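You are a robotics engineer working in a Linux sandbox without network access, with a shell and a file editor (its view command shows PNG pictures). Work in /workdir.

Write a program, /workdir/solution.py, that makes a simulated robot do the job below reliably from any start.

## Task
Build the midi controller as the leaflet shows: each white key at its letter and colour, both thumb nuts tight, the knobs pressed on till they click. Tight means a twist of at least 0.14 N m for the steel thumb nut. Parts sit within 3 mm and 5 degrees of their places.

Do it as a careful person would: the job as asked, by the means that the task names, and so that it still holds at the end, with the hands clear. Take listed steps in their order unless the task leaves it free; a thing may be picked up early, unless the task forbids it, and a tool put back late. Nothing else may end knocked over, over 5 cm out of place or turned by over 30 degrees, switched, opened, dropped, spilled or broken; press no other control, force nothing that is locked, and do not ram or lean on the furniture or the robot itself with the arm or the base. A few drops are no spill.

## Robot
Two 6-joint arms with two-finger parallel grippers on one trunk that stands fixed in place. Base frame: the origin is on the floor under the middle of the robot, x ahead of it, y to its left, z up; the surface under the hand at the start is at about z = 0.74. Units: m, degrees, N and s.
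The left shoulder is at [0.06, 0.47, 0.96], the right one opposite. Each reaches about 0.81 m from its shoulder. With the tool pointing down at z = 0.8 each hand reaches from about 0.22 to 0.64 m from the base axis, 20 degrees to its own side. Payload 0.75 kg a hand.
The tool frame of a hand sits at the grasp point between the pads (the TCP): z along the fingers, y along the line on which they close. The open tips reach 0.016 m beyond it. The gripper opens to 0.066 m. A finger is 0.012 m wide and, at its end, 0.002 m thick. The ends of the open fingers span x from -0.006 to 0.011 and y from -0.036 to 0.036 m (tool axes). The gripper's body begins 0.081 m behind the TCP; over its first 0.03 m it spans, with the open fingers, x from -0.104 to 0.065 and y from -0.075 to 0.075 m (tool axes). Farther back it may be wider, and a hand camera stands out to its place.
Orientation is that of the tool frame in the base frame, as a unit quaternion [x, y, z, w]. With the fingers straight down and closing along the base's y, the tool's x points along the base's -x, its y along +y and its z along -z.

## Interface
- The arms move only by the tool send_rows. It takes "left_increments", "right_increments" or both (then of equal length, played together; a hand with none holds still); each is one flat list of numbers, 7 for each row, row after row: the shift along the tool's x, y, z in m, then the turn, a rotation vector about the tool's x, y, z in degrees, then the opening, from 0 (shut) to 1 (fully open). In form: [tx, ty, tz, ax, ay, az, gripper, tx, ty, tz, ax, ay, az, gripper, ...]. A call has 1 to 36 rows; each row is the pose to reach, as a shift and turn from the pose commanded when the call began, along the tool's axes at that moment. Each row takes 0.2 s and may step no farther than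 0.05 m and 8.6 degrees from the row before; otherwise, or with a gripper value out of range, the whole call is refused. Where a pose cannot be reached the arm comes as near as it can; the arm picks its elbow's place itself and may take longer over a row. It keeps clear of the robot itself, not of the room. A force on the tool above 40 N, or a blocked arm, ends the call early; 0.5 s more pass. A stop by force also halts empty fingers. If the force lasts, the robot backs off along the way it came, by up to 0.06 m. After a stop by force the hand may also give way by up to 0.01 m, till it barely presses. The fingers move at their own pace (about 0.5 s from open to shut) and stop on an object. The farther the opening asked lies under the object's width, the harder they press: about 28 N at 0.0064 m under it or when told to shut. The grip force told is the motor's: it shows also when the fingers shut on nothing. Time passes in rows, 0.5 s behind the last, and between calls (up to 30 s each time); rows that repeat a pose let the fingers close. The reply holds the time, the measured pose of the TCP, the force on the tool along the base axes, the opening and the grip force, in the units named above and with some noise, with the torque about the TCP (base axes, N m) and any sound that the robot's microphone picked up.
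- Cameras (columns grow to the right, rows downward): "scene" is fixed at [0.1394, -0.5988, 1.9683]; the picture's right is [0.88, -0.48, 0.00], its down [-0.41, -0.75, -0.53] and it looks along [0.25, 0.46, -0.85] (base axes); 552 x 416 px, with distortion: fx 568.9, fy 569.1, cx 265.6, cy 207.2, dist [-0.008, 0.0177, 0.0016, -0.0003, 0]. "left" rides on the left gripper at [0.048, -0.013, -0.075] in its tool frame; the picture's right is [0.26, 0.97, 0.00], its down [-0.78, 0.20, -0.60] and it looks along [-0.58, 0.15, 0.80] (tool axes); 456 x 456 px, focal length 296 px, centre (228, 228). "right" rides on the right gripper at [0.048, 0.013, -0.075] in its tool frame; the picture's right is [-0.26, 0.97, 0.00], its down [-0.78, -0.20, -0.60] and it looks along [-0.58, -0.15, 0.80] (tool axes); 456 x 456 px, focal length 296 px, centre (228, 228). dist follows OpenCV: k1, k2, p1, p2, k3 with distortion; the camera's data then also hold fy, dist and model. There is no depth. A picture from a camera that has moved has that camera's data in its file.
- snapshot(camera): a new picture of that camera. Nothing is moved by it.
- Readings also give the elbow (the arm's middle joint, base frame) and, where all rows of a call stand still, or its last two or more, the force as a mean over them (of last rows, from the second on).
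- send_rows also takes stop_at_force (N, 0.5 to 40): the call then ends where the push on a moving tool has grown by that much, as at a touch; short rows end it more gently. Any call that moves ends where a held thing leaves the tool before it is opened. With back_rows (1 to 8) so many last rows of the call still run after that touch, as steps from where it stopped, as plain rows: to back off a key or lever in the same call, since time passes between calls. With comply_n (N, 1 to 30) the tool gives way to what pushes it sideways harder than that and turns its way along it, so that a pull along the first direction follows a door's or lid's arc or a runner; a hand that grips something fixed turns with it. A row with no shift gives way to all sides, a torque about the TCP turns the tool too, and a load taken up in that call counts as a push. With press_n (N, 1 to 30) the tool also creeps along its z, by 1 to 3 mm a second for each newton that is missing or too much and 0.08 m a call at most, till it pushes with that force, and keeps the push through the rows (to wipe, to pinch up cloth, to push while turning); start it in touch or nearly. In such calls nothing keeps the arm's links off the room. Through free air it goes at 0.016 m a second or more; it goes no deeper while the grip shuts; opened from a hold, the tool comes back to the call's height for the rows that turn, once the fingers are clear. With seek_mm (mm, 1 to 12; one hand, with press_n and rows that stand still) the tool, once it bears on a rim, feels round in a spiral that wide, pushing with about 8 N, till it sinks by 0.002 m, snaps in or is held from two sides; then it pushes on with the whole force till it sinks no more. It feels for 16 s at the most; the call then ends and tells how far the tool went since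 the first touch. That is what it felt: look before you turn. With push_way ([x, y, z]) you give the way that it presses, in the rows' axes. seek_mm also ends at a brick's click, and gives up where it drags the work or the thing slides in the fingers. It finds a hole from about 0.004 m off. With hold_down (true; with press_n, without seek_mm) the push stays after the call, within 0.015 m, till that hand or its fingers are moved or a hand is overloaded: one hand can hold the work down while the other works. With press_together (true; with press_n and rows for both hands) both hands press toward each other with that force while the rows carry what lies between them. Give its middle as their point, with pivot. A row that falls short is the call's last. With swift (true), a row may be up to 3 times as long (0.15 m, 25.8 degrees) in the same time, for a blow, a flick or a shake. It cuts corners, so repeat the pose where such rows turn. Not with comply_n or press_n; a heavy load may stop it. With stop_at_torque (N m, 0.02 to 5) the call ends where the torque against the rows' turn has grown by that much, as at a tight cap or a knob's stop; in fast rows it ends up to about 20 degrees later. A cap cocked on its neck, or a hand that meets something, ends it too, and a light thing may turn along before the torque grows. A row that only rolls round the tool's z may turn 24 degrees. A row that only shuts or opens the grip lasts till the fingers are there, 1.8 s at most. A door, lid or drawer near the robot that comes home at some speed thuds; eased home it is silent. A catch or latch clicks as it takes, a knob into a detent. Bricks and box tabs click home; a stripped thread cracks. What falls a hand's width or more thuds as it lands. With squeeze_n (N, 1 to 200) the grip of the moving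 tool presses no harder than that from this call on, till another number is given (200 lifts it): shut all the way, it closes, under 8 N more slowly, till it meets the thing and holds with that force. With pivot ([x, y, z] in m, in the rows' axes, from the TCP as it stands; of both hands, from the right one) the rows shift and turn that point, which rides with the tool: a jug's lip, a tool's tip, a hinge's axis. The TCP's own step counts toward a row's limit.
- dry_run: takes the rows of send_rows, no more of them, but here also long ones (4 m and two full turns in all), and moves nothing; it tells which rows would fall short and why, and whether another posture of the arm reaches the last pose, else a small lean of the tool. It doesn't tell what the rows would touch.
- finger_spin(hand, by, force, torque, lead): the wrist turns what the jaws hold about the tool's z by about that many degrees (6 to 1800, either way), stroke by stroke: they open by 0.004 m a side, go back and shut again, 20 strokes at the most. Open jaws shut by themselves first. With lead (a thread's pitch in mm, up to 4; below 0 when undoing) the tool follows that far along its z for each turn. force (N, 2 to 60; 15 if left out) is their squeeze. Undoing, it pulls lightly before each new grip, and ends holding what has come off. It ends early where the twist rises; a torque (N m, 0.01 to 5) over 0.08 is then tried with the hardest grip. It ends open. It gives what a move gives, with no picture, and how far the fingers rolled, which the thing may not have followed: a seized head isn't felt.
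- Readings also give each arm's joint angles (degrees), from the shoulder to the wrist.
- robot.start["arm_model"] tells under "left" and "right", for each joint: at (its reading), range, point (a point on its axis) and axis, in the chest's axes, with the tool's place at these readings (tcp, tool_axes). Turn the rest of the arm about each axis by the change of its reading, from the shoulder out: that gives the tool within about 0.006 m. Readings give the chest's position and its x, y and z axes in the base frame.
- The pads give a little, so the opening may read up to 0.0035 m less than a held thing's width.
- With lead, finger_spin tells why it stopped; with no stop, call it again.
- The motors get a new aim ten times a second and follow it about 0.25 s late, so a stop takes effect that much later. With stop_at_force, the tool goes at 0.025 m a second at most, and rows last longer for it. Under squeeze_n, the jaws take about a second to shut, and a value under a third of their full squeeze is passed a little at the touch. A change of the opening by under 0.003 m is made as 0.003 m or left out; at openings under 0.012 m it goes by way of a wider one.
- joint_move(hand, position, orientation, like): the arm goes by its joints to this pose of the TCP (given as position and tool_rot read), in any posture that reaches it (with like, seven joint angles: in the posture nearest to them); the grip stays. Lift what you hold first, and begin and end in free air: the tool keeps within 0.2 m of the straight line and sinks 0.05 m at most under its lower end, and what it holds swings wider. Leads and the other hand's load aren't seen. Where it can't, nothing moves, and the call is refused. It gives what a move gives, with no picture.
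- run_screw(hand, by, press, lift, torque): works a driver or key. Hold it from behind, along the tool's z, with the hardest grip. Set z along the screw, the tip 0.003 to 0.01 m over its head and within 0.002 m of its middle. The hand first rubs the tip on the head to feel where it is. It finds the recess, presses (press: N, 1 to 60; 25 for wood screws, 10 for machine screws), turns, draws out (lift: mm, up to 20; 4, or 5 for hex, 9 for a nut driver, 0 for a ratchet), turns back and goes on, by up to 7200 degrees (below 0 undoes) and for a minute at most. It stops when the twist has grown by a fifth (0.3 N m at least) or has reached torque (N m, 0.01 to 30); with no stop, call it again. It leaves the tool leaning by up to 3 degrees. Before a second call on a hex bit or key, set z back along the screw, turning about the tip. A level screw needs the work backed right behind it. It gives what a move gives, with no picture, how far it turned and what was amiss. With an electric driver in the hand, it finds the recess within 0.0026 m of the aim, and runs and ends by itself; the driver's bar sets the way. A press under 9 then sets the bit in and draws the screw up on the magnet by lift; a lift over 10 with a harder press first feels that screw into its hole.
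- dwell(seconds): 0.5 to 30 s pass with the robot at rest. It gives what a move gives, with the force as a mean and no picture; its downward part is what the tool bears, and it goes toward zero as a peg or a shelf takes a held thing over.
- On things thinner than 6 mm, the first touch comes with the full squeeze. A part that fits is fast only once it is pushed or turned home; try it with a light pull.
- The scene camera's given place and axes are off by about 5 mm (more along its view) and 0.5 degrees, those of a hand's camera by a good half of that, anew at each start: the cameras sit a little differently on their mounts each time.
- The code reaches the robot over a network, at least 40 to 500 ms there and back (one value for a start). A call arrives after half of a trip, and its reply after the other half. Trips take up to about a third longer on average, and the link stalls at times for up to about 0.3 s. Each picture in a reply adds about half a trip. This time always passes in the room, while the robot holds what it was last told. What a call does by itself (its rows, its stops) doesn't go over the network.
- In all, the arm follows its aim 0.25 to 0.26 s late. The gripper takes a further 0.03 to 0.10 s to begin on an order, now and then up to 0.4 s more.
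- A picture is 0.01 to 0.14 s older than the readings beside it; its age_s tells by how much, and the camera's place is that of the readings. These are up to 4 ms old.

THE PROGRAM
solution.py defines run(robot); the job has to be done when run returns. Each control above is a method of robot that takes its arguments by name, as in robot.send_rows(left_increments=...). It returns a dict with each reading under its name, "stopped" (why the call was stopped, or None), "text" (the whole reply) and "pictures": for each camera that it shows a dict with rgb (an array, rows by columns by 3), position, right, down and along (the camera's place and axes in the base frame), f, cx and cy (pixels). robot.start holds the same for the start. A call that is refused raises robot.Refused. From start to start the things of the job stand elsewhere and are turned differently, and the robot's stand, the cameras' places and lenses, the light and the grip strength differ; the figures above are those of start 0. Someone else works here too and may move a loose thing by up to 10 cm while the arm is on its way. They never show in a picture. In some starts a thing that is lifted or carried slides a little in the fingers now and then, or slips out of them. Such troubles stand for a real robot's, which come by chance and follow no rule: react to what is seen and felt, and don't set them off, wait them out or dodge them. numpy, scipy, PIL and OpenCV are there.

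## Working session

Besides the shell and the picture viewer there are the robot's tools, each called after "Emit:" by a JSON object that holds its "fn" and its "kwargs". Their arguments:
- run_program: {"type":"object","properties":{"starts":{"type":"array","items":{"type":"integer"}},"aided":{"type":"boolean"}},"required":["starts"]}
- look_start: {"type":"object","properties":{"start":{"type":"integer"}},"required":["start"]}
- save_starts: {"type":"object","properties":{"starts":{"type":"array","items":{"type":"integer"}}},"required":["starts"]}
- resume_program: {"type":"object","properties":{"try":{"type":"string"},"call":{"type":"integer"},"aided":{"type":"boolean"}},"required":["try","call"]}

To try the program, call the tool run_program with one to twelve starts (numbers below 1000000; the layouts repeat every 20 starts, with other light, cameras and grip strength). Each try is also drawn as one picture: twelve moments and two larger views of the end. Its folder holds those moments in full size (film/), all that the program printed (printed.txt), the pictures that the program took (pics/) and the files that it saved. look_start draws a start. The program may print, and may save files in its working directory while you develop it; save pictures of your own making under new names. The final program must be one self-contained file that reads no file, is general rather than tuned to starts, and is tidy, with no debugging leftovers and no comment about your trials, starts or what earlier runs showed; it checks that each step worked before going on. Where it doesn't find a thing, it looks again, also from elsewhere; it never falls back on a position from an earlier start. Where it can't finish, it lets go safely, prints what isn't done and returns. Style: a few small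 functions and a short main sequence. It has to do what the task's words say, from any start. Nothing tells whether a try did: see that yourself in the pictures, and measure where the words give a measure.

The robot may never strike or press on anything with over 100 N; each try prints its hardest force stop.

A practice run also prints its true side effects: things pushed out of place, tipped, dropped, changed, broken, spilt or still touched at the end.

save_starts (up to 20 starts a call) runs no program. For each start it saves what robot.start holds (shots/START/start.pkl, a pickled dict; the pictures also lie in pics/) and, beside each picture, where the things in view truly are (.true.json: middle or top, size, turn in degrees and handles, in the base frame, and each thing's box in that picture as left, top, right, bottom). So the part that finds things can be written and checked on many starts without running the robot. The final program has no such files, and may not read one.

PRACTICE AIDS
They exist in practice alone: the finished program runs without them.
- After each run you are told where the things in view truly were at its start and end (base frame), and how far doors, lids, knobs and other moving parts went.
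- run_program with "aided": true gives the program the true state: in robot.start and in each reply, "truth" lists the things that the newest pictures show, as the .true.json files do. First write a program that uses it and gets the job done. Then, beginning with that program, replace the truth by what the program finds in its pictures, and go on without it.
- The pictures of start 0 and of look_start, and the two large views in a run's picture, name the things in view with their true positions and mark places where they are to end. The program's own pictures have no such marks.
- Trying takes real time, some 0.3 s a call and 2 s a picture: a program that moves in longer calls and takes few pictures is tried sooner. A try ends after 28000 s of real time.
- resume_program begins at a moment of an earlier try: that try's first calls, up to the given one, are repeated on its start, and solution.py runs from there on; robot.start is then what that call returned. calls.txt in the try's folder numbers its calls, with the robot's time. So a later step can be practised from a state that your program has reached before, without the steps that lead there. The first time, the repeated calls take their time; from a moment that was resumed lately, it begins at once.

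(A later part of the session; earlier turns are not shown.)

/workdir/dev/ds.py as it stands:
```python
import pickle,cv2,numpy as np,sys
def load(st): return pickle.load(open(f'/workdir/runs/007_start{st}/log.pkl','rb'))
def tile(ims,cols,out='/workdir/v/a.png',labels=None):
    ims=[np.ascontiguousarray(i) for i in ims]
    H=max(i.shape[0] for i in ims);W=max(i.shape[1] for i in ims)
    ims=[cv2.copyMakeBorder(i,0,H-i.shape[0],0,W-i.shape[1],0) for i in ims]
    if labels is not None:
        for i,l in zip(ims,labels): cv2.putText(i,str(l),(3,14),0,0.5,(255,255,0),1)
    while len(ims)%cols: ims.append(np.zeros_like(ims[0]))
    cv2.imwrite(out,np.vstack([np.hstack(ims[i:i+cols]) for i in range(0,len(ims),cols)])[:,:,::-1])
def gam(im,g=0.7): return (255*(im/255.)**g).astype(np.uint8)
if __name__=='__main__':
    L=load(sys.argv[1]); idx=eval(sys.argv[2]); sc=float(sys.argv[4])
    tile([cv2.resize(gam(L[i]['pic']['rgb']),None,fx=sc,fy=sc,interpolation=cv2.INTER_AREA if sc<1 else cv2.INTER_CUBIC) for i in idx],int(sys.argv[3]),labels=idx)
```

```bash
cd /workdir; cat src/j_fasten.py src/k_job.py dev/m5.py dev/mk.sh dev/mkr.sh dev/lg.sh
```

```text
# ---------------------------------------------------------------- nuts and knobs

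# The wrist's friction reads as 0.09 N m, so this reading means a twist well over the 0.14 N m that are asked for.
TIGHT = 0.26


def best_stroke(bench, nut):
    """The arm and the longest run of tool poses, in the nut's seat, that turn it clockwise."""
    seat, runs = bench.case @ nut.seat, []
    for arm, pitch, flip in itertools.product(bench.arms, range(0, 46, 5), (0, 1)):
        grip, run = Grip((pitch / 14, 0, 6), 20, pitch, flip).T, []
        for yaw in np.arange(360, -360, -7.5):
            tool = turn('z', yaw) @ grip
            q = arm.joints(seat @ tool)
            fine = arm.reaches(seat @ tool, 11) and abs(q[3]) < 60 and q[4] > 20 and abs(q[5]) < 160
            if run and abs(q[5] - arm.joints(seat @ run[-1])[5]) > 90:
                run = []
            run = run + [tool] if fine and bench.clear(hand_shape(31), seat @ tool, nut) else []
            runs.append((min(len(run), 25) - pitch / 7, arm, run[-25:]))
    _, arm, run = max(runs, key=lambda run: run[0])
    if len(run) < 5:
        raise Stuck(f'the {nut.name} is out of reach')
    return arm, run


def turn_once(arm, stroke):
    """Grips the nut, turns it through the stroke or till it resists, and goes back. Returns the last twist in N m and two views."""
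    arm.glide(stroke[0])
    arm.set_grip(0)
    log('  turn', round(arm.opening, 1), end=' ')  # DEV
    for k in range(1, len(stroke), 3):
        arm.follow([arm.joints(tool) for tool in stroke[k:k + 3]])
        twist = arm.reply[arm.side + '_moment'][2]
        log(twist, end=' ')  # DEV
        if twist > TIGHT:
            break
    log(round(arm.opening, 1), gap(stroke[min(k + 2, len(stroke) - 1)] @ PADS, arm.tool() @ PADS)[:3])  # DEV
    arm.set_grip(31)
    return twist, views_along(arm, stroke[k::-1])


def views_along(arm, tools):
    """Pictures from where the hand is and from the last of these poses."""
    first = arm.look()
    arm.follow([arm.joints(tool) for tool in tools], rest=2)
    return [first, arm.look()]


def standing(bench, views, part):
    """Sees where a nut or knob stands. Returns its height over its seat."""
    see_case(bench, views, part)
    seat = bench.case @ part.seat
    starts = [seat @ shift(z=z) for z in (0, 3, 6)] + [part.T]
    found = max((fit(views, part.shape, T, seat, (1.5, 1.5, 8, 0.5, 0.5, 9), bench.others(part), (5, 3, 2)) for T in starts), key=lambda found: found.share)
    log('  stands', round(found.share, 2), gap(seat, found.T)[:3])  # DEV
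    if found.share < 0.35:
        raise Mishap(f'the {part.name} is not to be seen in its place')
    part.T = pose(seat[:3, :3], found.T[:3, 3])
    return gap(seat, found.T)[2]


def tighten(bench, nut):
    """Turns the nut down till it has resisted two strokes in a row."""
    arm, stroke = best_stroke(bench, nut)
    log('STROKE', arm.side, len(stroke), stroke[0][:3, 2], 't', arm.reply['clock'])  # DEV
    over = [shift(z=25) @ bench.case @ nut.seat @ tool for tool in stroke[:14]]
    arm.grip = 45
    bench.use(arm).travel(over[-1])
    twists, height = [0], standing(bench, views_along(arm, over[::-1]), nut)
    arm.grip = 31
    arm.follow(arm.line(shift(z=-height) @ nut.T @ stroke[0], 8))
    while not nut.fast and len(twists) * len(stroke) < 600:
        twist, views = turn_once(arm, [shift(z=-height) @ nut.T @ tool for tool in stroke])
        twists.append(twist)
        height = standing(bench, views, nut)
        nut.fast = height < 2 and min(twists[-2:]) > TIGHT
    shot(views[-1], [bench.others(nut)[0], (nut.shape, nut.T)], 'tight ' + nut.name)  # DEV
    arm.rise(40)
    print(f'{nut.name}: twist {max(twists):.2f} N m')


def press(bench, knob):
    """Grips the knob where it stands and presses harder and harder till it clicks."""
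    seat = bench.case @ knob.seat
    options = holds(bench, knob, seat)
    arm, grip = min(options, key=lambda hold: options[hold] + 4 * hold[1].T[2, 2])
    tool = inv(seat) @ stance(bench, arm, knob, grip.T, grip.width, seat)[1] @ grip.T
    arm.grip = FULL_OPENING
    bench.use(arm).travel(vantage(seat @ tool))
    height = standing(bench, [arm.look()], knob)
    close_on(arm, shift(z=2 - height) @ knob.T @ tool, grip.width)
    goal = arm.tool()
    for force in np.arange(1, 12, 1.5):
        arm.push(goal, force)
        log('  press', force, (arm.tool() @ PADS - goal @ PADS)[:3, 3], arm.force, arm.q - arm.joints(goal))  # DEV
        home = any(sound in arm.reply['text'] for sound in ('snap', 'click')) or norm(arm.force) > 29
        if home or arm.tool()[2, 3] < goal[2, 3] - 8:
            break
    arm.push(arm.tool(), 0)
    let_go(arm)
    view = arm.look()
    knob.fast = standing(bench, [view], knob) < 4 and home
    shot(view, [bench.others(knob)[0], (knob.shape, knob.T)], 'pressed ' + knob.name)  # DEV


# ---------------------------------------------------------------- the job


def recover(bench, part):
    """After a mishap: frees the hands and finds the part again, unless it is still held or in its seat."""
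    for arm in bench.arms:
        if arm.held and arm.empty():
            arm.held.T, arm.held = arm.tool() @ arm.in_hand, None
        if not arm.held and arm.grip == 0 and arm.opening > 3:
            arm.set_grip(arm.opening + 9)
        if not arm.parked:
            arm.rise(30)
    if not any(arm.held for arm in bench.arms):
        locate_case(bench, bench.nearest_arm(bench.case[:3, 3]))
        if not part.seated:
            bench.find(part)


def carry(bench, part, move):
    arm, grip, goal = move
    log('MOVE', part.name, arm.side, np.array(grip.tips), grip.pitch, grip.flip, goal if isinstance(goal, str) else (goal[:3, 3], round(heading(goal))), 't', arm.reply['clock'])  # DEV
    fetch(bench, bench.use(arm), part, grip)
    if not isinstance(goal, str):
        set_down(bench, arm, goal)
    elif goal == 'seat':
        install(bench, arm)
    else:
        hand_over(bench, arm)


def next_move(bench, part):
    """Plans the part's next move, with a fresh look at the table if it has to be put down there."""
    move = plan_move(bench, part)
    if move is None or not isinstance(move[2], str):
        target = bench.case[:3, 3] - (150, 0, 0) if move is None else move[2][:3, 3]
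        bench.map(look_down(bench.nearest_arm(target) if move is None else bench.use(move[0]), target))
        move = plan_move(bench, part)
    if move is None:
        raise Stuck(f'there is no way to bring the {part.name} to its place')
    return move


def put_away(bench, arm):
    """Stands the held part on the nearest free spot, or passes it to the other hand if it is not held by its top."""
    held = Grip((0, 0, 0), arm.width, 0, 0)
    held.T = inv(arm.in_hand)
    move = stopover(bench, arm.held, [{(arm, held): 0}], lambda at: norm(at - arm.tool()[:3, 3]) / 100)
    if move is None and arm.held.round:
        move = lay_down(bench, arm.held, {(arm, held): 0})
    if move is None:
        hand_over(bench, bench.use(arm))
    else:
        set_down(bench, bench.use(arm), move[2])


def advance(bench, part):
    """One move on the part's way from where it is to being fast in its seat."""
    holder = next((arm for arm in bench.arms if arm.held), None)
    if holder:
        put_away(bench, holder)
    elif part.seated:
        (tighten if part.kind == 'nut' else press)(bench, part)
    elif part.T is None:
        bench.find(part)
    else:
        carry(bench, part, next_move(bench, part))


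def persist(bench, part, action, done):
    """Repeats an action on the part till it is done, getting over mishaps."""
    upset = False
    for _ in range(20):
        if done() and not upset:
            return
        try:
            due, upset = recover if upset else action, False
            due(bench, part)
        except Mishap as mishap:
            print(f'{part.name}: {mishap}')
            log('MISHAP', mishap)  # DEV
            upset = True
    raise Stuck(f'the {part.name} would not go in')


def clear_away(bench, part, case):
    if any(arm.held for arm in bench.arms):
        return advance(bench, part)
    move = plan_aside(bench, part, case)
    if move is None:
        raise Stuck(f'there is no room for the {part.name}')
    carry(bench, part, move)


def pull(bench, target):
    """Draws the case by its front bar to target."""
    def cost(arm, pitch, tool):
        return abs(pitch) / 30 + strain(stretch(arm.side, inv(arm.base) @ bench.case @ tool)) + abs(arm.joints(bench.case @ tool)[5]) / 200
    grips = [(arm, pitch, BAR @ Grip((0, 0, 0), 12.5, pitch, flip).T) for arm in bench.arms for pitch in range(-30, 31, 6) for flip in (0, 1)]
    arm, _, tool = min(grips, key=lambda grip: cost(*grip))
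    bench.use(arm).travel(vantage(bench.case @ tool))
    if not see_case(bench, [arm.look()]):
        raise Mishap('the case is not where it was')
    aim = bench.case @ tool
    close_on(arm, aim, 12.5)
    for _ in range(10):
        miss = (target @ tool - arm.tool())[:2, 3]
        if norm(miss) < 3:
            break
        aim = shift(*miss * min(0.8, 11 / norm(miss))) @ aim
        arm.glide(aim)
        log('  pull', gap(target @ tool, arm.tool()), arm.force)  # DEV
    arm.glide(arm.tool())
    bench.case = arm.tool() @ inv(tool)
    let_go(arm)
    locate_case(bench, arm)
    log('  drawn', gap(bench.home, bench.case))  # DEV


def draw_case(bench):
    """Draws the case a little toward the robot, so that the hands reach its back, after clearing the way."""
    def in_way(part):
        return any(arm.held for arm in bench.arms) or part.T is not None and CASE.touches(part.shape, inv(target) @ part.T, 16)
    far = np.mean([(inv(arm.base) @ bench.home)[0, 3] for arm in bench.arms]) - 480
    target = bench.home @ shift(-np.clip(far, 0, 36))
    if far > 8:
        for part in bench.parts:
            if in_way(part):
                persist(bench, part, functools.partial(clear_away, case=target), lambda: not in_way(part))
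        persist(bench, bench.parts[0], lambda *_: pull(bench, target), lambda: gap(target, bench.case)[0] < 8)
def run(robot):
    b=dev_bench(robot);st=which(robot);log('start',st)
    for p in b.parts:
        if p.round and 'STATES' in globals() and not p.seated: p.fast=False
    try:
        if b.home is None:
            b.survey();checkpoint(b,'survey')
            draw_case(b);checkpoint(b,'drawn')
        for p in b.parts[globals().get('FIRST',0):]:
            if not (p.seated and p.fast):
                persist(b,p,advance,lambda:p.seated);checkpoint(b,p.name)
            if not p.fast:
                persist(b,p,advance,lambda:p.fast);checkpoint(b,p.name+' fast')
    except Exception as e:
        import traceback;print(traceback.format_exc()[-500:]);log(traceback.format_exc())
    checkpoint(b,'end')
    print(sum(p.seated and p.fast for p in b.parts),'of 19',b.robot.n)
    if not any(a.held for a in b.arms):
        for a in b.arms: a.park()
#!/bin/bash
# usage: mk.sh main.py  -> solution.py from src/*.py (without the z_ main) plus main
cd /workdir; cat src/[a-y]_*.py dev/devtools.py "$1" > solution.py; python3 -m py_compile solution.py
#!/bin/bash
# usage: mkr.sh main.py run:checkpoint ... ; prints the calls to resume from
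cd /workdir; m=$1; shift; python3 - "$@" <<'P' > /tmp/state.py
import sys,glob,pickle,zlib,base64
S=[]
for a in sys.argv[1:]:
    r,t=a.split(':');d=glob.glob('/workdir/runs/'+r)[0];S.append(pickle.load(open(f'{d}/ck_{t}.pkl','rb')));print(d.split('/')[-1],S[-1]['n'],file=sys.stderr)
print('STATES=pickle.loads(zlib.decompress(base64.b64decode(%r)))'%base64.b64encode(zlib.compress(pickle.dumps(S))))
P
cat src/[a-y]_*.py dev/devtools.py /tmp/state.py "$m" > solution.py; python3 -m py_compile solution.py
#!/bin/bash
# lg.sh run from to
sed -n "/$2/,/$3/p" /workdir/runs/$1/log.txt | sed -E 's/array//g; s/np.float64//g; s/ +/ /g; s/\[ /[/g' | cut -c1-${5:-140} | head -${4:-60}
```

```bash
cd /workdir; cat dev/devtools.py; cat dev/lib.py | head -120; cat /tmp/o0 | tail -30
```

```text
import pickle,time,base64,zlib
np.set_printoptions(suppress=True,precision=2,linewidth=170)
def pack(v): return dict(rgb=v.rgb.astype(np.uint8),camera=v.camera,covered=np.packbits(v.covered),q=v.q,tool=v.tool,side=v.arm.side,mat=v.arm.mat_colour,mount=v.arm.mount)
def save(name,x): pickle.dump(x,open(name+'.pkl','wb'))
SHOTS=[]
def shot(view,items,tag=''):
    im=cv2.resize((255*(view.rgb/255)**0.7).astype(np.uint8),None,fx=1.5,fy=1.5,interpolation=cv2.INTER_CUBIC)
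    for k,(shape,T) in enumerate(items):
        rows=view.edges(shape,T,[o for o in items if o[0] is not shape])
        if len(rows):
            for p in (view.project(rows,T)[0]+0.5)*1.5-0.5: cv2.circle(im,tuple((p*16).round().astype(int)),10,[(0,255,255),(255,255,0),(255,0,255),(0,255,0)][k%4],-1,cv2.LINE_AA,4)
    cv2.putText(im,tag,(5,20),0,0.6,(255,255,0),2);SHOTS.append(tag);save('v%03d'%len(SHOTS),pack(view)|dict(rgb=cv2.imencode('.png',view.rgb.astype(np.uint8))[1],items=[T for _,T in items],tag=tag,opening=view.arm.opening,in_hand=view.arm.in_hand,truth=view.arm.robot.truth));log('  shot',len(SHOTS),tag);cv2.imwrite('s%03d.jpg'%len(SHOTS),im[...,::-1],[1,88])
LOGF=open('log.txt','w') if __name__!='__main__' else None
def log(*a,**k): print(*a,file=LOGF,flush=True,**k)

class Counted:
    """Counts calls; keeps truth."""
    def __init__(s,robot,n=0,start=None): s.robot,s.n,s.start,s.Refused,s.truth,s.last,s.clock=robot,n,start or robot.start,robot.Refused,None,None,0
    def __getattr__(s,name):
        def f(**k):
            s.n+=1;r=getattr(s.robot,name)(**k);s.last=name;s.clock=r.get('clock')
            extra=[l for l in r['text'].split('\n') if not l.startswith(('left_','right_','clock','chest')) and name!='snapshot' and 'joints allow' not in l and 'stops so far' not in l]
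            if extra: log('  SAID',s.n,extra)
            if name=='snapshot': s.truth=r.get('truth')
            return r
        return f
ARMKEYS='camera_bias base mount zero margin mat_colour grip gripped in_hand width parked commanded planned synced q opening force'.split()
def checkpoint(b,tag):
    d=dict(n=b.robot.n,case=b.case,home=b.home,ground=b.ground,bare=b.bare,parts=[{k:v for k,v in vars(p).items() if k in('T','seated','fast')} for p in b.parts],
           arms=[{k:getattr(a,k) for k in ARMKEYS}|dict(held=a.held and b.parts.index(a.held),reply={k:v for k,v in a.reply.items() if k not in('pictures','truth','arm_model')}) for a in b.arms])
    save('ck_'+tag.replace(' ','_').replace('#','s'),d);save('trace',TRACE);log('CHECKPOINT',tag,b.robot.n,'cpu',round(time.process_time()))
def dev_bench(robot):
    if 'STATES' not in globals() or robot.start['clock']<1: return Bench(Counted(robot))
    STATE=min(STATES,key=lambda S:abs(max(a['reply']['clock'] for a in S['arms'])-robot.start['clock'])+sum(norm(np.array(max((a['reply'] for a in S['arms']),key=lambda r:r['clock'])[s+'_joint angles'])-robot.start[s+'_joint angles']) for s in SIGN))
    st=dict(robot.start);st['pictures']={s:dict(right=[1,0,0],down=[0,1,0],along=[0,0,1],position=[0,0,0]) for s in SIGN};st['stopped']=None
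    b=Bench(Counted(robot,STATE['n'],st))
    for k in('case','home','ground','bare'): setattr(b,k,STATE[k])
    for p,d in zip(b.parts,STATE['parts']): vars(p).update(d)
    for a,d in zip(b.arms,STATE['arms']): vars(a).update(d);a.held=None if d['held'] is None else b.parts[d['held']]
    return b
TRACE=[]
def trace(a,kind,q):
    r=a.reply;s=a.side
    TRACE.append(dict(kind=kind,side=s,n=getattr(a.robot,'n',0),call=getattr(a.robot,'last',None),t=getattr(a.robot,'clock',0),q=q,aim=inverse(s,a.commanded) if hasattr(a,'commanded') else q,planned=getattr(a,'planned',q),F=a.force,M=r[s+'_moment'],w=a.opening,g=r[s+'_gripper_force']))
def said(a): return [l for l in a.reply['text'].split('\n') if not l.startswith(('left_','right_','clock','chest'))]
SIG={(0.3344, 0.1139, 0.9953): 0, (0.3335, 0.1171, 1.0508): 1, (0.2883, 0.015, 1.0469): 2, (0.2776, 0.0818, 1.0841): 3, (0.342, 0.0878, 1.0338): 4, (0.3756, 0.1818, 1.0033): 5, (0.3418, 0.0884, 1.0255): 6, (0.35, 0.0401, 0.9662): 7, (0.3459, 0.0703, 1.0095): 8, (0.3408, 0.0925, 1.0078): 9, (0.3715, 0.1916, 1.0103): 10, (0.3274, 0.1335, 1.0185): 11, (0.3791, 0.1758, 0.9992): 12, (0.2857, 0.042, 1.0352): 13, (0.3362, 0.1101, 1.0368): 14, (0.3455, 0.0722, 1.023): 15, (0.28, 0.0715, 1.0535): 16, (0.3472, 0.0633, 0.9918): 17, (0.3449, 0.0767, 1.0289): 18, (0.3511, 0.0257, 0.9658): 19}
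def which(robot): return SIG[min(SIG,key=lambda s:norm(np.array(s)-robot.start["left_position"]))]
import glob,pickle,sys,os,time
for _f in sorted(glob.glob('/workdir/src/*.py')):
    if os.path.basename(_f)<os.environ.get('UPTO','z'): exec(compile(open(_f).read(),_f,'exec'))
from ds import load,tile,gam
np.set_printoptions(suppress=True,precision=2,linewidth=170)
def given(p): return pose(Rotation.from_matrix(np.array([p['right'],p['down'],p['along']]).T).as_matrix(),np.array(p['position'])*1000)
def nominal_mount(side):
    s={'left':-1,'right':1}[side]
    return shift(48.2,12.75*s,-74.6)@turn('z',-90+14.85*s)@turn('x',36.68)@turn('z',180)
def draw(view,items,sc=2,others=(),mask=False):
    im=cv2.resize(gam(view.rgb.astype(np.uint8)),None,fx=sc,fy=sc,interpolation=cv2.INTER_CUBIC)
    if mask:
        m=cv2.resize(view.covered.astype(np.uint8),None,fx=sc,fy=sc); cv2.drawContours(im,cv2.findContours(m,cv2.RETR_LIST,cv2.CHAIN_APPROX_NONE)[0],-1,(255,0,255),1)
    for k,(shape,T) in enumerate(items):
        rows=view.edges(shape,T,others)
        if not len(rows): continue
        uv,n,_=view.project(rows,T)
        for p in (uv+0.5)*sc-0.5: cv2.circle(im,tuple((p*16).round().astype(int)),12,[(0,255,255),(255,255,0),(255,0,255),(0,255,0)][k%4],-1,cv2.LINE_AA,4)
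    return im
def bundle(make,P,free,obs,iters=3,prior=3.0,bloom=True,verbose=True,reaches=(4,2)):
    """obs: list of dict(view,T,others,spread[,prior]); refines geometry P[free] with per-view poses eliminated."""
    P=dict(P);P0=dict(P)
    for it in range(iters):
        S=make(P);Sd=[]
        for k in free:
            Q=dict(P);Q[k]+=1e-3;Sd.append(make(Q))
        n=len(free)+1;H=np.zeros((n,n));g=np.zeros(n);E=[];sh=[]
        for o in obs:
            v=o['view'];sp=o.get('spread',[10,10,10,3,3,3]);f=fit(v,S,o['T'],o.get('prior',o['T']),sp,o.get('others',()),reaches=reaches);o['T']=f.T;o['fit']=f
            if not f.count: continue
            eye=apply(inv(f.T),v.camera[:3,3]);allr=S.outline(eye)
            rows,found,normal,w=f.found
            idx=np.array([np.argmin(norm(allr[:,:6]-r[:6])) for r in rows])
            uv,nn,m=v.project(allr[idx],f.T);e=((found-uv)*normal).sum(1);J=np.einsum('ni,nij->nj',normal,m)
            G=np.zeros((len(e),n))
            for j,sd in enumerate(Sd):
                a=sd.outline(eye)
                if len(a)==len(allr): G[:,j]=((v.project(a[idx],f.T)[0]-uv)*normal).sum(1)/1e-3
            if bloom:
                c=v.colours(np.stack([found+1.5*normal,found-1.5*normal],1)).mean(2);G[:,-1]=(c[:,1]-c[:,0])/(c.sum(1)+20)*2
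            A=np.linalg.inv(J.T@(J*w[:,None])+np.diag(1/np.array(sp,float)**2));B=J.T@(G*w[:,None])
            H+=G.T@(G*w[:,None])-B.T@A@B;g+=G.T@(w*e)-B.T@A@(J.T@(w*e)-gap(o.get('prior',f.T),f.T)/np.array(sp,float)**2);E.append(np.sqrt((w*e*e).sum()/w.sum()));sh.append(f.share)
        H+=np.eye(n)/prior**2;g[:-1]-=np.array([P[k]-P0[k] for k in free])/prior**2
        d=np.linalg.solve(H,g)
        for k,x in zip(free,d): P[k]+=x
    sd=np.sqrt(np.diag(np.linalg.inv(H)))
    if verbose: print('rms',np.mean(E).round(3),'share',np.mean(sh).round(3),'bloom',d[-1].round(2),' '.join(f'{k}={P[k]:.2f}'+(f'({s:.1f})' if s>0.1 else '') for k,s in zip(free,sd)))
    return P
_L={}
def dsview(st,i,margin=4):
    if 'cal' not in _L: _L['cal']=pickle.load(open('/workdir/dev/cal.pkl','rb'))
    if st not in _L: _L[st]=load(st)
    c=_L['cal'][st,i];e=_L[st][i]
    v=View(e['pic']['rgb'],c['cam'],finger_mask(c['mount'],e['read'][e['side']+'_gripper_width']*1000,margin));v.cal=c;v.truth=e['truth'];return v
def plan_view(v,T,xr,yr,res,grid=10):
    """picture of plane z=0 of T; x to the right, y up"""
    X,Y=np.meshgrid(np.arange(xr[0],xr[1],res),np.arange(yr[1],yr[0],-res))
    uv=pixel(apply(inv(v.camera)@T,np.dstack([X,Y,0*X]))).astype(np.float32)
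    im=gam(np.clip(cv2.remap(v.rgb,uv,None,cv2.INTER_CUBIC),0,255))
    for x in np.arange(np.ceil(xr[0]/grid)*grid,xr[1],grid):
        u=int((x-xr[0])/res);im[-5:,u]=(0,255,255);cv2.putText(im,'%d'%x,(u-8,im.shape[0]-7),0,0.3,(0,255,255))
    for y in np.arange(np.ceil(yr[0]/grid)*grid,yr[1],grid):
        u=min(int((yr[1]-y)/res),len(im)-1);im[u,:5]=(0,255,255);cv2.putText(im,'%d'%y,(6,u+3),0,0.3,(0,255,255))
    return im
class _A: pass
def unpack(d):
    if d['rgb'].ndim<3: d=d|dict(rgb=cv2.imdecode(d['rgb'],1))
    v=View(d['rgb'],d['camera'],np.unpackbits(d['covered'])[:456*456].reshape(456,456)>0);v.q=d['q'];v.tool=d['tool'];v.arm=_A();v.arm.mat_colour=d['mat'];v.arm.side=d['side'];v.arm.mount=d['mount'];return v
PAL=dict(mat=(90,120,90),grey=(20,20,20),wood=(200,170,110),cheek=(130,70,40),felt=(230,0,0),blue=(60,110,220),orange=(255,140,0),green=(0,220,0),white=(255,255,255))
def planpic(m):
    im=np.full(m['mat'].shape+(3,),(70,0,70),np.uint8)
    for k,c in PAL.items(): im[m[k]]=c
    return np.ascontiguousarray(im[::-1,::-1])
def log(*a,**k): pass
def shot(*a): pass
def save(*a): pass
def trace(*a): pass
class FR:
    def __init__(s): s.start=pickle.load(open('/workdir/shots/0/start.pkl','rb'))
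def bench_from(run,tag):
    D=pickle.load(open(glob.glob(f'/workdir/runs/{run}')[0]+f'/ck_{tag}.pkl','rb'));b=Bench(FR())
    for k in('case','home','ground','bare'): setattr(b,k,D[k])
    for p,d in zip(b.parts,D['parts']): vars(p).update(d)
    for a,d in zip(b.arms,D['arms']): vars(a).update(d);a.held=None if d['held'] is None else b.parts[d['held']]
    b.part={p.name:p for p in b.parts};return b
def pic_view(b,run,name,opening=66):
    import json
    f=glob.glob(f'/workdir/runs/{run}')[0]+'/pics/'+name;j=json.load(open(f+'.json'));a=b.arms['right' in name]
    q=inverse(a.side,pose(at=-a.camera_bias)@camera_pose(j)@inv(a.nominal_mount))
    v=View(cv2.imread(f+'.png')[...,::-1],a.tool(q)@a.mount,finger_mask(a.mount,opening,6));v.q,v.tool,v.arm=q,a.tool(q),a;return v
def rectify(v,T,z,x0,x1,y0,y1,s=6):
    X,Y=np.meshgrid(np.arange(x0,x1,1/s),np.arange(y1,y0,-1/s));uv=pixel(apply(inv(v.camera)@T,np.dstack([X,Y,X*0+z]))).astype(np.float32)
    im=cv2.remap(v.rgb,uv,None,cv2.INTER_CUBIC);return (255*(np.clip(im,0,255)/255)**0.6).astype(np.uint8)
def ld(run,i):
    d=pickle.load(open(glob.glob(f'/workdir/runs/{run}')[0]+'/v%03d.pkl'%i,'rb'));v=unpack(d);v.arm.in_hand=d['in_hand'];v.arm.opening=d['opening'];return d,v
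024_start0 | 0.91 [562.  34. 759.] 1s | 0.88 [571.  29. 747.] 2s
024_start11 | 0.89 [529.  36. 743.] 2s | 0.90 [526.  51. 753.] 1s
024_start3 | 0.84 [515. -73. 765.] 1s | 0.91 [513. -60. 747.] 1s
024_start7 | 0.84 [527. -48. 732.] 2s | 0.91 [521. -70. 748.] 2s
027_start21 | 0.85 [536.  32. 744.] 1s | 0.86 [531.  27. 747.] 1s
027_start23 | 0.84 [525. -70. 760.] 1s | 0.86 [510. -62. 749.] 1s
027_start25 | 0.90 [477.  42. 746.] 1s | 0.86 [461.  45. 759.] 2s
027_start27 | 0.83 [526. -50. 742.] 1s | 0.89 [520. -76. 746.] 1s
027_start33 | NONE | 0.56 [537. -73. 728.] 11s
027_start38 | 0.86 [527. -43. 723.] 2s | 0.90 [522. -77. 740.] 1s
```

```bash
cd /workdir; for s in 22 35 20 24 28; do echo == $s; cat runs/027_start$s/printed.txt | cut -c1-200 | head -50; done
```

```text
== 22
E key: stopped (right hand): the held thing left the tool; the commanded pose is now the measured one
E key: the fingers missed
E key: the fingers missed
E key: the fingers missed
E key: the fingers missed
E key: the fingers missed
E key: the fingers missed
E key: the fingers missed
E key: the fingers missed
E key: the fingers missed
Traceback (most recent call last):
  File "solution.py", line 1821, in run
    persist(b,p,advance,lambda:p.seated);checkpoint(b,p.name)
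    ~~~~~~~^^^^^^^^^^^^^^^^^^^^^^^^^^^^^
  File "solution.py", line 1716, in persist
    raise Stuck(f'the {part.name} would not go in')
<run_path>.Stuck: the E key would not go in

3 of 19 436
== 35
G key: stopped in row 6 (right hand): the held thing left the tool; the commanded pose is now the measured one
G key: the fingers missed
G key: the fingers missed
G key: the fingers missed
G key: the fingers missed
G key: the fingers missed
G key: the fingers missed
G key: the fingers missed
G key: the fingers missed
G key: the fingers missed
Traceback (most recent call last):
  File "solution.py", line 1821, in run
    persist(b,p,advance,lambda:p.seated);checkpoint(b,p.name)
    ~~~~~~~^^^^^^^^^^^^^^^^^^^^^^^^^^^^^
  File "solution.py", line 1716, in persist
    raise Stuck(f'the {part.name} would not go in')
<run_path>.Stuck: the G key would not go in

5 of 19 468
== 20
high C key: the high C key is not where it was
C# key: the C# key is not where it was
,p,advance,lambda:p.seated);checkpoint(b,p.name)
    ~~~~~~~^^^^^^^^^^^^^^^^^^^^^^^^^^^^^
  File "solution.py", line 1711, in persist
    due(bench, part)
    ~~~^^^^^^^^^^^^^
  File "solution.py", line 1700, in advance
    carry(bench, part, next_move(bench, part))
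                       ~~~~~~~~~^^^^^^^^^^^^^
  File "solution.py", line 1673, in next_move
    raise Stuck(f'there is no way to bring the {part.name} to its place')
<run_path>.Stuck: there is no way to bring the C# key to its place

9 of 19 615
== 24
C# key: the C# key is not where it was
C# key: the C# key is not where it was
C# key: the C# key is not where it was put
C# key: the fingers missed
C# key: the C# key is not where it was
C# key: the C# key is not where it was
C# key: the C# key is not where it was
C# key: the C# key is not where it was
C# key: the C# key is not where it was
C# key: the C# key is not where it was
Traceback (most recent call last):
  File "solution.py", line 1821, in run
    persist(b,p,advance,lambda:p.seated);checkpoint(b,p.name)
    ~~~~~~~^^^^^^^^^^^^^^^^^^^^^^^^^^^^^
  File "solution.py", line 1716, in persist
    raise Stuck(f'the {part.name} would not go in')
<run_path>.Stuck: the C# key would not go in

9 of 19 773
== 28
C# key: the C# key is not where it was
C# key: the C# key does not go down
C# key: the C# key does not go down
C# key: the C# key does not go down
C# key: the C# key does not go down
C# key: the C# key is not where it was put
C# key: the C# key does not go down
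C# key: the C# key does not go down
Traceback (most recent call last):
  File "solution.py", line 1821, in run
    persist(b,p,advance,lambda:p.seated);checkpoint(b,p.name)
    ~~~~~~~^^^^^^^^^^^^^^^^^^^^^^^^^^^^^
  File "solution.py", line 1716, in persist
    raise Stuck(f'the {part.name} would not go in')
<run_path>.Stuck: the C# key would not go in

9 of 19 1874
```

```bash
cd /workdir; dev/lg.sh 027_start22 "MOVE E key" "XXXX" 70 190; ls runs/027_start22 | head -40
```

```text
MOVE E key right [-60. 0. 9.5] 36 1 seat t 277.0
 part E key 0.96 0.96 118 [-0.39 -0.48 0.9 -0.02 0.3 0.01]
 shot 16 fetch E key
settle 1 [0.34 0.26 0.43 0.35 0.26 0.36]
 grip 21.3 [5.45 -1.44 -1.42 0.57 0.74 0.71]
 held 0.88 80 [0.34 0.05 0.62 -0.35 -1.05 0.25] w 21.3
 case 0.8 491 (([-0.02, 0.13, -0.26, 0.03, 0.19, 0.19]), (-0.0))
 miss [-1.14 -2.14 17.79 -1.09 -1.1 19.29]
 shot 17 hover E key
 SAID 222 ['stopped (right hand): the held thing left the tool; the commanded pose is now the measured one']
MISHAP stopped (right hand): the held thing left the tool; the commanded pose is now the measured one
 case 0.81 866 (([-0.88, 0.21, 0.34, 0.27, -0.2 , 0.24]), (0.3))
spot E key 0.44 (([641.92, -168.76, 758.5 ]), ([0.49, -0.05, -0.87]))
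spot control rail 0.79 (([313.96, -126.53, 756.96]), ([0.01, 0. , 1. ]))
spot E key 0.67 (([340.58, 141.22, 755.44]), ([0.03, -1. , 0.08]))
spot F key 0.95 (([272.53, 236.41, 746.93]), ([0. , 0.1 , 0.99]))
spot G key 0.94 (([343.22, 34.03, 748.27]), ([0. , -0.02, 1. ]))
spot A key 0.94 (([507.32, 91.17, 747.98]), ([-0. , 0.02, 1. ]))
spot B key 0.51 (([462.55, 269.56, 747.81]), ([0.98, 0.19, -0.09]))
spot high C key 0.41 (([639.29, -204.13, 762.04]), ([0.24, -0.02, -0.97]))
spot C# key 0.81 (([520.36, -362.55, 748.77]), ([-0.01, 0.05, 1. ]))
spot D# key 0.77 (([521.23, -402.82, 750.4 ]), ([0.03, -0.01, 1. ]))
spot F# key 0.76 (([548.2 , -280.04, 749.09]), ([-0.01, 0.03, 1. ]))
spot G# key 0.75 (([518.92, -320.97, 748.86]), ([0. , 0.03, 1. ]))
spot A# key 0.69 (([539.29, -491.32, 745.77]), ([-0. , -0.12, 0.99]))
spot left thumb nut 0.95 (([289.3 , -326.46, 748.88]), ([0.02, -0. , 1. ]))
spot right thumb nut 0.9 (([259.53, -269.85, 749.71]), ([-1. , 0.03, 0.02]))
spot orange knob 1.12 (([286.21, -367.45, 748.47]), ([-0.01, 0.04, 1. ]))
spot green knob 1.06 (([340.24, -472.34, 749. ]), ([0. , 0.01, 1. ]))
MOVE E key left [41.94 -7.5 -8.05] 0 0 hand t 473.6
 part E key 0.92 0.92 87 [0.42 0.15 -0.67 1.6 -0.25 0.14]
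 shot 18 fetch E key
settle 0 [-0.2 0.25 0.25 -0.23 0.25 0.26]
 grip 11.1 [0.47 -0.39 0.6 0.16 -0.02 0. ]
MISHAP the fingers missed
 case 0.79 939 (([0.13, -0.13, -0.24, -0.06, 0.03, 0.01]), (0.1))
spot E key 0.68 (([337.95, 142.88, 766.38]), ([0.04, -1. , 0.06]))
MOVE E key left [-41.94 7.5 -2.95] 0 1 hand t 586.6
 part E key 0.9 0.9 113 [-0.35 0.06 0.55 -2.29 -0.3 0.41]
 shot 19 fetch E key
settle 0 [0.31 0.54 -0.02 0.37 0.55 -0.07]
 grip 11.4 [-0.42 1.08 0.7 -0.05 0.07 -0.05]
 held 0.64 24 [-4.91 -0.08 -4.77 0.07 -0.18 -0.09] w 11.1
 handover 0.18 15 [3.95 3.48 -1.88 -0.16 -0.97 0.96]
 shot 20 hand E key
settle 0 [-0.67 -0.71 -1.34 -0.7 -0.71 -1.35]
 grip 0.0 [0.68 -1.73 0.02 0.39 0.34 0.47]
MISHAP the fingers missed
 held 0.6 24 [-0.17 0.1 -0.46 0.12 0.57 0.02] w 11.1
 handover 0.2 22 [3.47 1.66 -1.74 0.03 -0.74 0.08]
 shot 21 hand E key
settle 0 [-0.23 -0.18 -0.66 -0.3 -0.17 -0.67]
 grip 0.0 [-0.34 -1.03 0.57 0.06 0.02 0.15]
MISHAP the fingers missed
 held 0.55 22 [0.5 0.13 -0.42 0.2 0.46 0.14] w 11.1
 handover 0.19 21 [3.91 4.29 -1.49 -0.17 -0.9 1.74]
 shot 22 hand E key
settle 0 [0.02 -0.22 -1.42 -0.03 -0.17 -1.47]
 grip 0.0 [-0.36 -1.13 -0.31 0.41 -0.07 -0.06]
MISHAP the fingers missed
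 held 0.71 27 [0.66 -0.07 -4.63 0.14 -0.4 -0.07] w 11.1
 handover 0.18 17 [4.21 4.62 -1.58 -0.27 -0.77 0.14]
 shot 23 hand E key
settle 0 [-0.29 -0.79 -1.35 -0.4 -0.72 -1.43]
 grip 0.0 [1.89 -0.96 0.67 0.18 0.22 -0.13]
MISHAP the fingers missed
 held 0.67 26 [0.5 -0.03 0.09 0.17 -0.3 -0.04] w 11.1
 handover 0.19 19 [3.63 4.93 -1.28 -0.21 -0.61 0.31]
 shot 24 hand E key
settle 0 [-0.17 -0.26 -1.2 -0.28 -0.25 -1.21]
calls.txt
ck_C_key.pkl
ck_D_key.pkl
ck_contact_strip.pkl
ck_drawn.pkl
ck_end.pkl
ck_survey.pkl
film
film.png
log.txt
pics
printed.txt
s001.jpg
s002.jpg
s003.jpg
s004.jpg
s005.jpg
s006.jpg
s007.jpg
s008.jpg
s009.jpg
s010.jpg
s011.jpg
s012.jpg
s013.jpg
s014.jpg
s015.jpg
s016.jpg
s017.jpg
s018.jpg
s019.jpg
s020.jpg
s021.jpg
s022.jpg
s023.jpg
s024.jpg
s025.jpg
s026.jpg
s027.jpg
solution.py
```

```bash
cd /workdir; dev/lg.sh 027_start35 "MOVE G key" "XXXX" 50 190
```

```text
MOVE G key right [-48. 0. 9.5] 30 0 seat t 273.9
 part G key 0.95 0.95 187 [0.11 -0.27 0.3 0.09 0.1 0.02]
 shot 28 fetch G key
settle 2 [0.5 0.68 0.73 0.41 0.68 0.88]
 grip 21.2 [-0.64 0.61 0.38 -0.22 0. 0.13]
 SAID 290 ['stopped in row 6 (right hand): the held thing left the tool; the commanded pose is now the measured one']
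MISHAP stopped in row 6 (right hand): the held thing left the tool; the commanded pose is now the measured one
 case 0.87 1233 (([-0.15, -0. , -0.24, 0.03, -0.09, 0. ]), (0.7))
spot G key 0.6 (([328.85, 110.03, 761.16]), ([-0.09, -0.97, -0.21]))
MOVE G key left [0. 7.5 -4.67] 0 1 hand t 497.2
 part G key 0.86 0.86 138 [-1.69 1.74 0.77 -0.02 -0.77 -0.52]
 shot 29 fetch G key
settle 1 [-0.62 -0.53 -0.25 -0.54 -0.52 -0.3 ]
 grip 14.4 [1.12 -0.4 0.77 0.28 0.22 0.06]
 held 0.62 34 [-0.3 -0.41 0.71 -0.28 -1.26 -0.33] w 14.0
 handover 0.19 25 [1.76 4.29 -0.44 -0.21 -0.38 0.67]
 shot 30 hand G key
settle 1 [0.78 -0.26 -0.45 0.66 -0.31 -0.41]
 grip 13.0 [1.43 -0.96 1.96 0.15 -0.16 -0.51]
MISHAP the fingers missed
 held 0.61 33 [-0.24 -0.38 0.86 -0.27 -0.47 -0.18] w 14.0
 handover 0.24 28 [2.01 5.08 -0.12 -0.29 -0.18 0.58]
 shot 31 hand G key
settle 1 [0.53 -0.13 0.2 0.51 -0.14 0.21]
 grip 12.2 [1.09 -2.63 2.13 0.42 0.22 -0.67]
MISHAP the fingers missed
 held 0.76 46 [-0.13 -0.23 5.4 -0.31 -1.43 -0.16] w 14.0
 handover 0.41 45 [2.7 -0.62 0.62 -0.12 -0.45 5.14]
 shot 32 hand G key
settle 0 [0.62 -0.63 -0.76 0.58 -0.55 -0.84]
 grip 11.5 [1.84 -0.84 1.37 0.27 0.43 0. ]
MISHAP the fingers missed
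 held 0.76 46 [0.47 -0.01 0.86 -0.35 2.05 -0.01] w 14.0
 handover 0.42 46 [1.97 -1.63 0.33 0.07 -0.16 4.54]
 shot 33 hand G key
settle 2 [0.48 0.41 0.93 0.44 0.41 0.93]
 grip 11.2 [0.32 0.21 1.8 -0.15 -0.02 -0.3 ]
MISHAP the fingers missed
 held 0.73 45 [-5.02 0.07 -0.33 -0.33 -0.62 -0. ] w 14.0
 handover 0.34 36 [6.26 5.56 -1.91 0.04 -0.67 -1.45]
 shot 34 hand G key
settle 0 [0.49 -0.55 -0.97 0.43 -0.5 -1.02]
 grip 11.2 [1.7 -1.98 1.2 0.27 0.19 0. ]
MISHAP the fingers missed
 held 0.66 40 [-0.21 -0.09 0.12 -0.34 0.79 0.12] w 14.0
 handover 0.33 35 [6.6 5.2 -2.16 -0.04 -0.78 -0.74]
 shot 35 hand G key
settle 0 [0.27 -0.68 -0.64 0.28 -0.67 -0.65]
 grip 11.2 [2.07 -1.87 1.54 0.11 0.18 0.26]
MISHAP the fingers missed
```

```bash
cd /workdir; cat dev/sh.py; python3 - <<'P'
import pickle,numpy as np
np.set_printoptions(suppress=True,precision=1,linewidth=170)
for r,ii in (('22',(18,19,20)),('35',(29,30))):
  for i in ii:
    d=pickle.load(open(f'runs/027_start{r}/v%03d.pkl'%i,'rb'))
    print(r,i,d['tag'])
    for t in d['truth'] or []: 
        if 'key' in str(t.get('name')): print('   ',{k:v for k,v in t.items() if k not in('box',)})
P
```

```text
import sys,glob,cv2,numpy as np
# sh.py run [indices] [scale]
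d=glob.glob(f'/workdir/runs/{sys.argv[1]}*')[0];fs=sorted(glob.glob(d+'/s[0-9]*.jpg'))
if len(sys.argv)>2 and sys.argv[2]!='-': fs=[d+'/s%03d.jpg'%i for i in eval(sys.argv[2])]
n=len(fs);c=1 if n==1 else 2 if n<=4 else 3 if n<=9 else 4;sz=min(684,1500//c)
ims=[cv2.resize(cv2.imread(f),(sz,sz),interpolation=cv2.INTER_AREA) for f in fs]
while len(ims)%c: ims.append(np.zeros_like(ims[0]))
cv2.imwrite('/workdir/v/a.png',np.vstack([np.hstack(ims[i:i+c]) for i in range(0,len(ims),c)]))
22 18 fetch E key
    {'name': 'low c key', 'centre': [0.471, -0.028, 0.776], 'size': [0.022, 0.14, 0.015], 'yaw': -90.0, 'tilt': 0, 'foot_top_z': [0.769, 0.784]}
    {'name': 'black key', 'centre': [0.546, -0.271, 0.761], 'size': [0.012, 0.094, 0.025], 'yaw': -75.0, 'tilt': 0, 'foot_top_z': [0.749, 0.774]}
    {'name': 'd key', 'centre': [0.472, -0.051, 0.776], 'size': [0.022, 0.14, 0.015], 'yaw': -90.0, 'tilt': 0, 'foot_top_z': [0.769, 0.784]}
    {'name': 'black key', 'centre': [0.515, -0.311, 0.761], 'size': [0.012, 0.094, 0.025], 'yaw': -90.0, 'tilt': 0, 'foot_top_z': [0.749, 0.774]}
    {'name': 'e key', 'centre': [0.471, -0.075, 0.776], 'size': [0.022, 0.14, 0.015], 'yaw': -90.0, 'tilt': 0, 'foot_top_z': [0.769, 0.784]}
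    {'name': 'f key', 'centre': [0.288, 0.254, 0.755], 'size': [0.022, 0.14, 0.015], 'yaw': -175.0, 'tilt': 6, 'foot_top_z': [0.74, 0.77]}
    {'name': 'black key', 'centre': [0.515, -0.352, 0.761], 'size': [0.012, 0.094, 0.025], 'yaw': -90.0, 'tilt': 0, 'foot_top_z': [0.749, 0.774]}
    {'name': 'g key', 'centre': [0.352, 0.049, 0.756], 'size': [0.022, 0.14, 0.015], 'yaw': -90.0, 'tilt': 0, 'foot_top_z': [0.749, 0.764]}
    {'name': 'black key', 'centre': [0.515, -0.393, 0.761], 'size': [0.012, 0.094, 0.025], 'yaw': -90.0, 'tilt': 0, 'foot_top_z': [0.749, 0.774]}
    {'name': 'a key', 'centre': [0.517, 0.101, 0.756], 'size': [0.022, 0.14, 0.015], 'yaw': -90.0, 'tilt': 0, 'foot_top_z': [0.749, 0.764]}
    {'name': 'black key', 'centre': [0.529, -0.484, 0.758], 'size': [0.012, 0.094, 0.025], 'yaw': -177.0, 'tilt': 7, 'foot_top_z': [0.74, 0.777]}
    {'name': 'b key', 'centre': [0.352, 0.153, 0.756], 'size': [0.022, 0.14, 0.015], 'yaw': -90.0, 'tilt': 0, 'foot_top_z': [0.749, 0.764]}
    {'name': 'high c key', 'centre': [0.484, 0.274, 0.754], 'size': [0.022, 0.14, 0.015], 'yaw': 9.0, 'tilt': 5, 'foot_top_z': [0.74, 0.767]}
22 19 fetch E key
    {'name': 'low c key', 'centre': [0.471, -0.028, 0.776], 'size': [0.022, 0.14, 0.015], 'yaw': -90.0, 'tilt': 0, 'foot_top_z': [0.769, 0.784]}
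    {'name': 'black key', 'centre': [0.546, -0.271, 0.761], 'size': [0.012, 0.094, 0.025], 'yaw': -75.0, 'tilt': 0, 'foot_top_z': [0.749, 0.774]}
    {'name': 'd key', 'centre': [0.472, -0.051, 0.776], 'size': [0.022, 0.14, 0.015], 'yaw': -90.0, 'tilt': 0, 'foot_top_z': [0.769, 0.784]}
    {'name': 'black key', 'centre': [0.515, -0.311, 0.761], 'size': [0.012, 0.094, 0.025], 'yaw': -90.0, 'tilt': 0, 'foot_top_z': [0.749, 0.774]}
    {'name': 'e key', 'centre': [0.471, -0.075, 0.776], 'size': [0.022, 0.14, 0.015], 'yaw': -90.0, 'tilt': 0, 'foot_top_z': [0.769, 0.784]}
    {'name': 'f key', 'centre': [0.288, 0.254, 0.755], 'size': [0.022, 0.14, 0.015], 'yaw': -175.0, 'tilt': 6, 'foot_top_z': [0.74, 0.77]}
    {'name': 'black key', 'centre': [0.515, -0.352, 0.761], 'size': [0.012, 0.094, 0.025], 'yaw': -90.0, 'tilt': 0, 'foot_top_z': [0.749, 0.774]}
    {'name': 'g key', 'centre': [0.352, 0.049, 0.756], 'size': [0.022, 0.14, 0.015], 'yaw': -90.0, 'tilt': 0, 'foot_top_z': [0.749, 0.764]}
    {'name': 'black key', 'centre': [0.515, -0.393, 0.761], 'size': [0.012, 0.094, 0.025], 'yaw': -90.0, 'tilt': 0, 'foot_top_z': [0.749, 0.774]}
    {'name': 'a key', 'centre': [0.517, 0.101, 0.756], 'size': [0.022, 0.14, 0.015], 'yaw': -90.0, 'tilt': 0, 'foot_top_z': [0.749, 0.764]}
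    {'name': 'black key', 'centre': [0.529, -0.484, 0.758], 'size': [0.012, 0.094, 0.025], 'yaw': -177.0, 'tilt': 7, 'foot_top_z': [0.74, 0.777]}
    {'name': 'b key', 'centre': [0.352, 0.154, 0.756], 'size': [0.022, 0.14, 0.015], 'yaw': -90.0, 'tilt': 0, 'foot_top_z': [0.749, 0.764]}
    {'name': 'high c key', 'centre': [0.484, 0.274, 0.754], 'size': [0.022, 0.14, 0.015], 'yaw': 9.0, 'tilt': 5, 'foot_top_z': [0.74, 0.767]}
22 20 hand E key
    {'name': 'low c key', 'centre': [0.471, -0.028, 0.776], 'size': [0.022, 0.14, 0.015], 'yaw': -90.0, 'tilt': 0, 'foot_top_z': [0.769, 0.784]}
    {'name': 'black key', 'centre': [0.546, -0.271, 0.761], 'size': [0.012, 0.094, 0.025], 'yaw': -75.0, 'tilt': 0, 'foot_top_z': [0.749, 0.774]}
    {'name': 'd key', 'centre': [0.472, -0.051, 0.776], 'size': [0.022, 0.14, 0.015], 'yaw': -90.0, 'tilt': 0, 'foot_top_z': [0.769, 0.784]}
    {'name': 'black key', 'centre': [0.515, -0.311, 0.761], 'size': [0.012, 0.094, 0.025], 'yaw': -90.0, 'tilt': 0, 'foot_top_z': [0.749, 0.774]}
    {'name': 'e key', 'centre': [0.471, -0.075, 0.776], 'size': [0.022, 0.14, 0.015], 'yaw': -90.0, 'tilt': 0, 'foot_top_z': [0.769, 0.784]}
    {'name': 'f key', 'centre': [0.288, 0.254, 0.755], 'size': [0.022, 0.14, 0.015], 'yaw': -175.0, 'tilt': 6, 'foot_top_z': [0.74, 0.77]}
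    {'name': 'black key', 'centre': [0.515, -0.352, 0.761], 'size': [0.012, 0.094, 0.025], 'yaw': -90.0, 'tilt': 0, 'foot_top_z': [0.749, 0.774]}
    {'name': 'g key', 'centre': [0.352, 0.049, 0.756], 'size': [0.022, 0.14, 0.015], 'yaw': -90.0, 'tilt': 0, 'foot_top_z': [0.749, 0.764]}
    {'name': 'black key', 'centre': [0.515, -0.393, 0.761], 'size': [0.012, 0.094, 0.025], 'yaw': -90.0, 'tilt': 0, 'foot_top_z': [0.749, 0.774]}
    {'name': 'a key', 'centre': [0.517, 0.101, 0.756], 'size': [0.022, 0.14, 0.015], 'yaw': -90.0, 'tilt': 0, 'foot_top_z': [0.749, 0.764]}
    {'name': 'black key', 'centre': [0.529, -0.484, 0.758], 'size': [0.012, 0.094, 0.025], 'yaw': -177.0, 'tilt': 7, 'foot_top_z': [0.74, 0.777]}
    {'name': 'b key', 'centre': [0.329, 0.013, 0.829], 'size': [0.022, 0.14, 0.015], 'yaw': -83.0, 'tilt': 44, 'foot_top_z': [0.813, 0.845]}
    {'name': 'high c key', 'centre': [0.484, 0.274, 0.754], 'size': [0.022, 0.14, 0.015], 'yaw': 9.0, 'tilt': 5, 'foot_top_z': [0.74, 0.767]}
35 29 fetch G key
    {'name': 'low c key', 'centre': [0.471, 0.023, 0.776], 'size': [0.022, 0.14, 0.015], 'yaw': -90.0, 'tilt': 0, 'foot_top_z': [0.769, 0.784]}
    {'name': 'black key', 'centre': [0.515, -0.22, 0.761], 'size': [0.012, 0.094, 0.025], 'yaw': -90.0, 'tilt': 0, 'foot_top_z': [0.749, 0.774]}
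    {'name': 'd key', 'centre': [0.472, -0.001, 0.776], 'size': [0.022, 0.14, 0.015], 'yaw': -90.0, 'tilt': 0, 'foot_top_z': [0.769, 0.784]}
    {'name': 'black key', 'centre': [0.515, -0.261, 0.761], 'size': [0.012, 0.094, 0.025], 'yaw': -90.0, 'tilt': 0, 'foot_top_z': [0.749, 0.774]}
    {'name': 'e key', 'centre': [0.471, -0.024, 0.776], 'size': [0.022, 0.14, 0.015], 'yaw': -90.0, 'tilt': 0, 'foot_top_z': [0.769, 0.784]}
    {'name': 'f key', 'centre': [0.472, -0.048, 0.776], 'size': [0.022, 0.14, 0.015], 'yaw': -90.0, 'tilt': 0, 'foot_top_z': [0.769, 0.784]}
    {'name': 'black key', 'centre': [0.515, -0.302, 0.761], 'size': [0.012, 0.094, 0.025], 'yaw': -90.0, 'tilt': 0, 'foot_top_z': [0.749, 0.774]}
    {'name': 'g key', 'centre': [0.335, 0.122, 0.759], 'size': [0.022, 0.14, 0.015], 'yaw': -7.0, 'tilt': 90, 'foot_top_z': [0.746, 0.773]}
    {'name': 'black key', 'centre': [0.515, -0.343, 0.761], 'size': [0.012, 0.094, 0.025], 'yaw': -90.0, 'tilt': 0, 'foot_top_z': [0.749, 0.774]}
    {'name': 'a key', 'centre': [0.517, 0.151, 0.756], 'size': [0.022, 0.14, 0.015], 'yaw': -90.0, 'tilt': 0, 'foot_top_z': [0.749, 0.764]}
    {'name': 'black key', 'centre': [0.497, -0.5, 0.752], 'size': [0.012, 0.094, 0.025], 'yaw': 4.0, 'tilt': 0, 'foot_top_z': [0.74, 0.765]}
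    {'name': 'b key', 'centre': [0.352, 0.203, 0.756], 'size': [0.022, 0.14, 0.015], 'yaw': -90.0, 'tilt': 0, 'foot_top_z': [0.749, 0.764]}
    {'name': 'high c key', 'centre': [0.517, 0.255, 0.756], 'size': [0.022, 0.14, 0.015], 'yaw': -90.0, 'tilt': 0, 'foot_top_z': [0.749, 0.764]}
35 30 hand G key
    {'name': 'low c key', 'centre': [0.471, 0.023, 0.776], 'size': [0.022, 0.14, 0.015], 'yaw': -90.0, 'tilt': 0, 'foot_top_z': [0.769, 0.784]}
    {'name': 'black key', 'centre': [0.515, -0.22, 0.761], 'size': [0.012, 0.094, 0.025], 'yaw': -90.0, 'tilt': 0, 'foot_top_z': [0.749, 0.774]}
    {'name': 'd key', 'centre': [0.472, -0.001, 0.776], 'size': [0.022, 0.14, 0.015], 'yaw': -90.0, 'tilt': 0, 'foot_top_z': [0.769, 0.784]}
    {'name': 'black key', 'centre': [0.515, -0.261, 0.761], 'size': [0.012, 0.094, 0.025], 'yaw': -90.0, 'tilt': 0, 'foot_top_z': [0.749, 0.774]}
    {'name': 'e key', 'centre': [0.471, -0.024, 0.776], 'size': [0.022, 0.14, 0.015], 'yaw': -90.0, 'tilt': 0, 'foot_top_z': [0.769, 0.784]}
    {'name': 'f key', 'centre': [0.472, -0.048, 0.776], 'size': [0.022, 0.14, 0.015], 'yaw': -90.0, 'tilt': 0, 'foot_top_z': [0.769, 0.784]}
    {'name': 'black key', 'centre': [0.515, -0.302, 0.761], 'size': [0.012, 0.094, 0.025], 'yaw': -90.0, 'tilt': 0, 'foot_top_z': [0.749, 0.774]}
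    {'name': 'g key', 'centre': [0.33, 0.021, 0.831], 'size': [0.022, 0.14, 0.015], 'yaw': 108.0, 'tilt': 136, 'foot_top_z': [0.805, 0.858]}
    {'name': 'black key', 'centre': [0.515, -0.343, 0.761], 'size': [0.012, 0.094, 0.025], 'yaw': -90.0, 'tilt': 0, 'foot_top_z': [0.749, 0.774]}
    {'name': 'a key', 'centre': [0.517, 0.151, 0.756], 'size': [0.022, 0.14, 0.015], 'yaw': -90.0, 'tilt': 0, 'foot_top_z': [0.749, 0.764]}
    {'name': 'black key', 'centre': [0.497, -0.5, 0.752], 'size': [0.012, 0.094, 0.025], 'yaw': 4.0, 'tilt': 0, 'foot_top_z': [0.74, 0.765]}
    {'name': 'b key', 'centre': [0.352, 0.203, 0.756], 'size': [0.022, 0.14, 0.015], 'yaw': -90.0, 'tilt': 0, 'foot_top_z': [0.749, 0.764]}
    {'name': 'high c key', 'centre': [0.517, 0.255, 0.756], 'size': [0.022, 0.14, 0.015], 'yaw': -90.0, 'tilt': 0, 'foot_top_z': [0.749, 0.764]}
```

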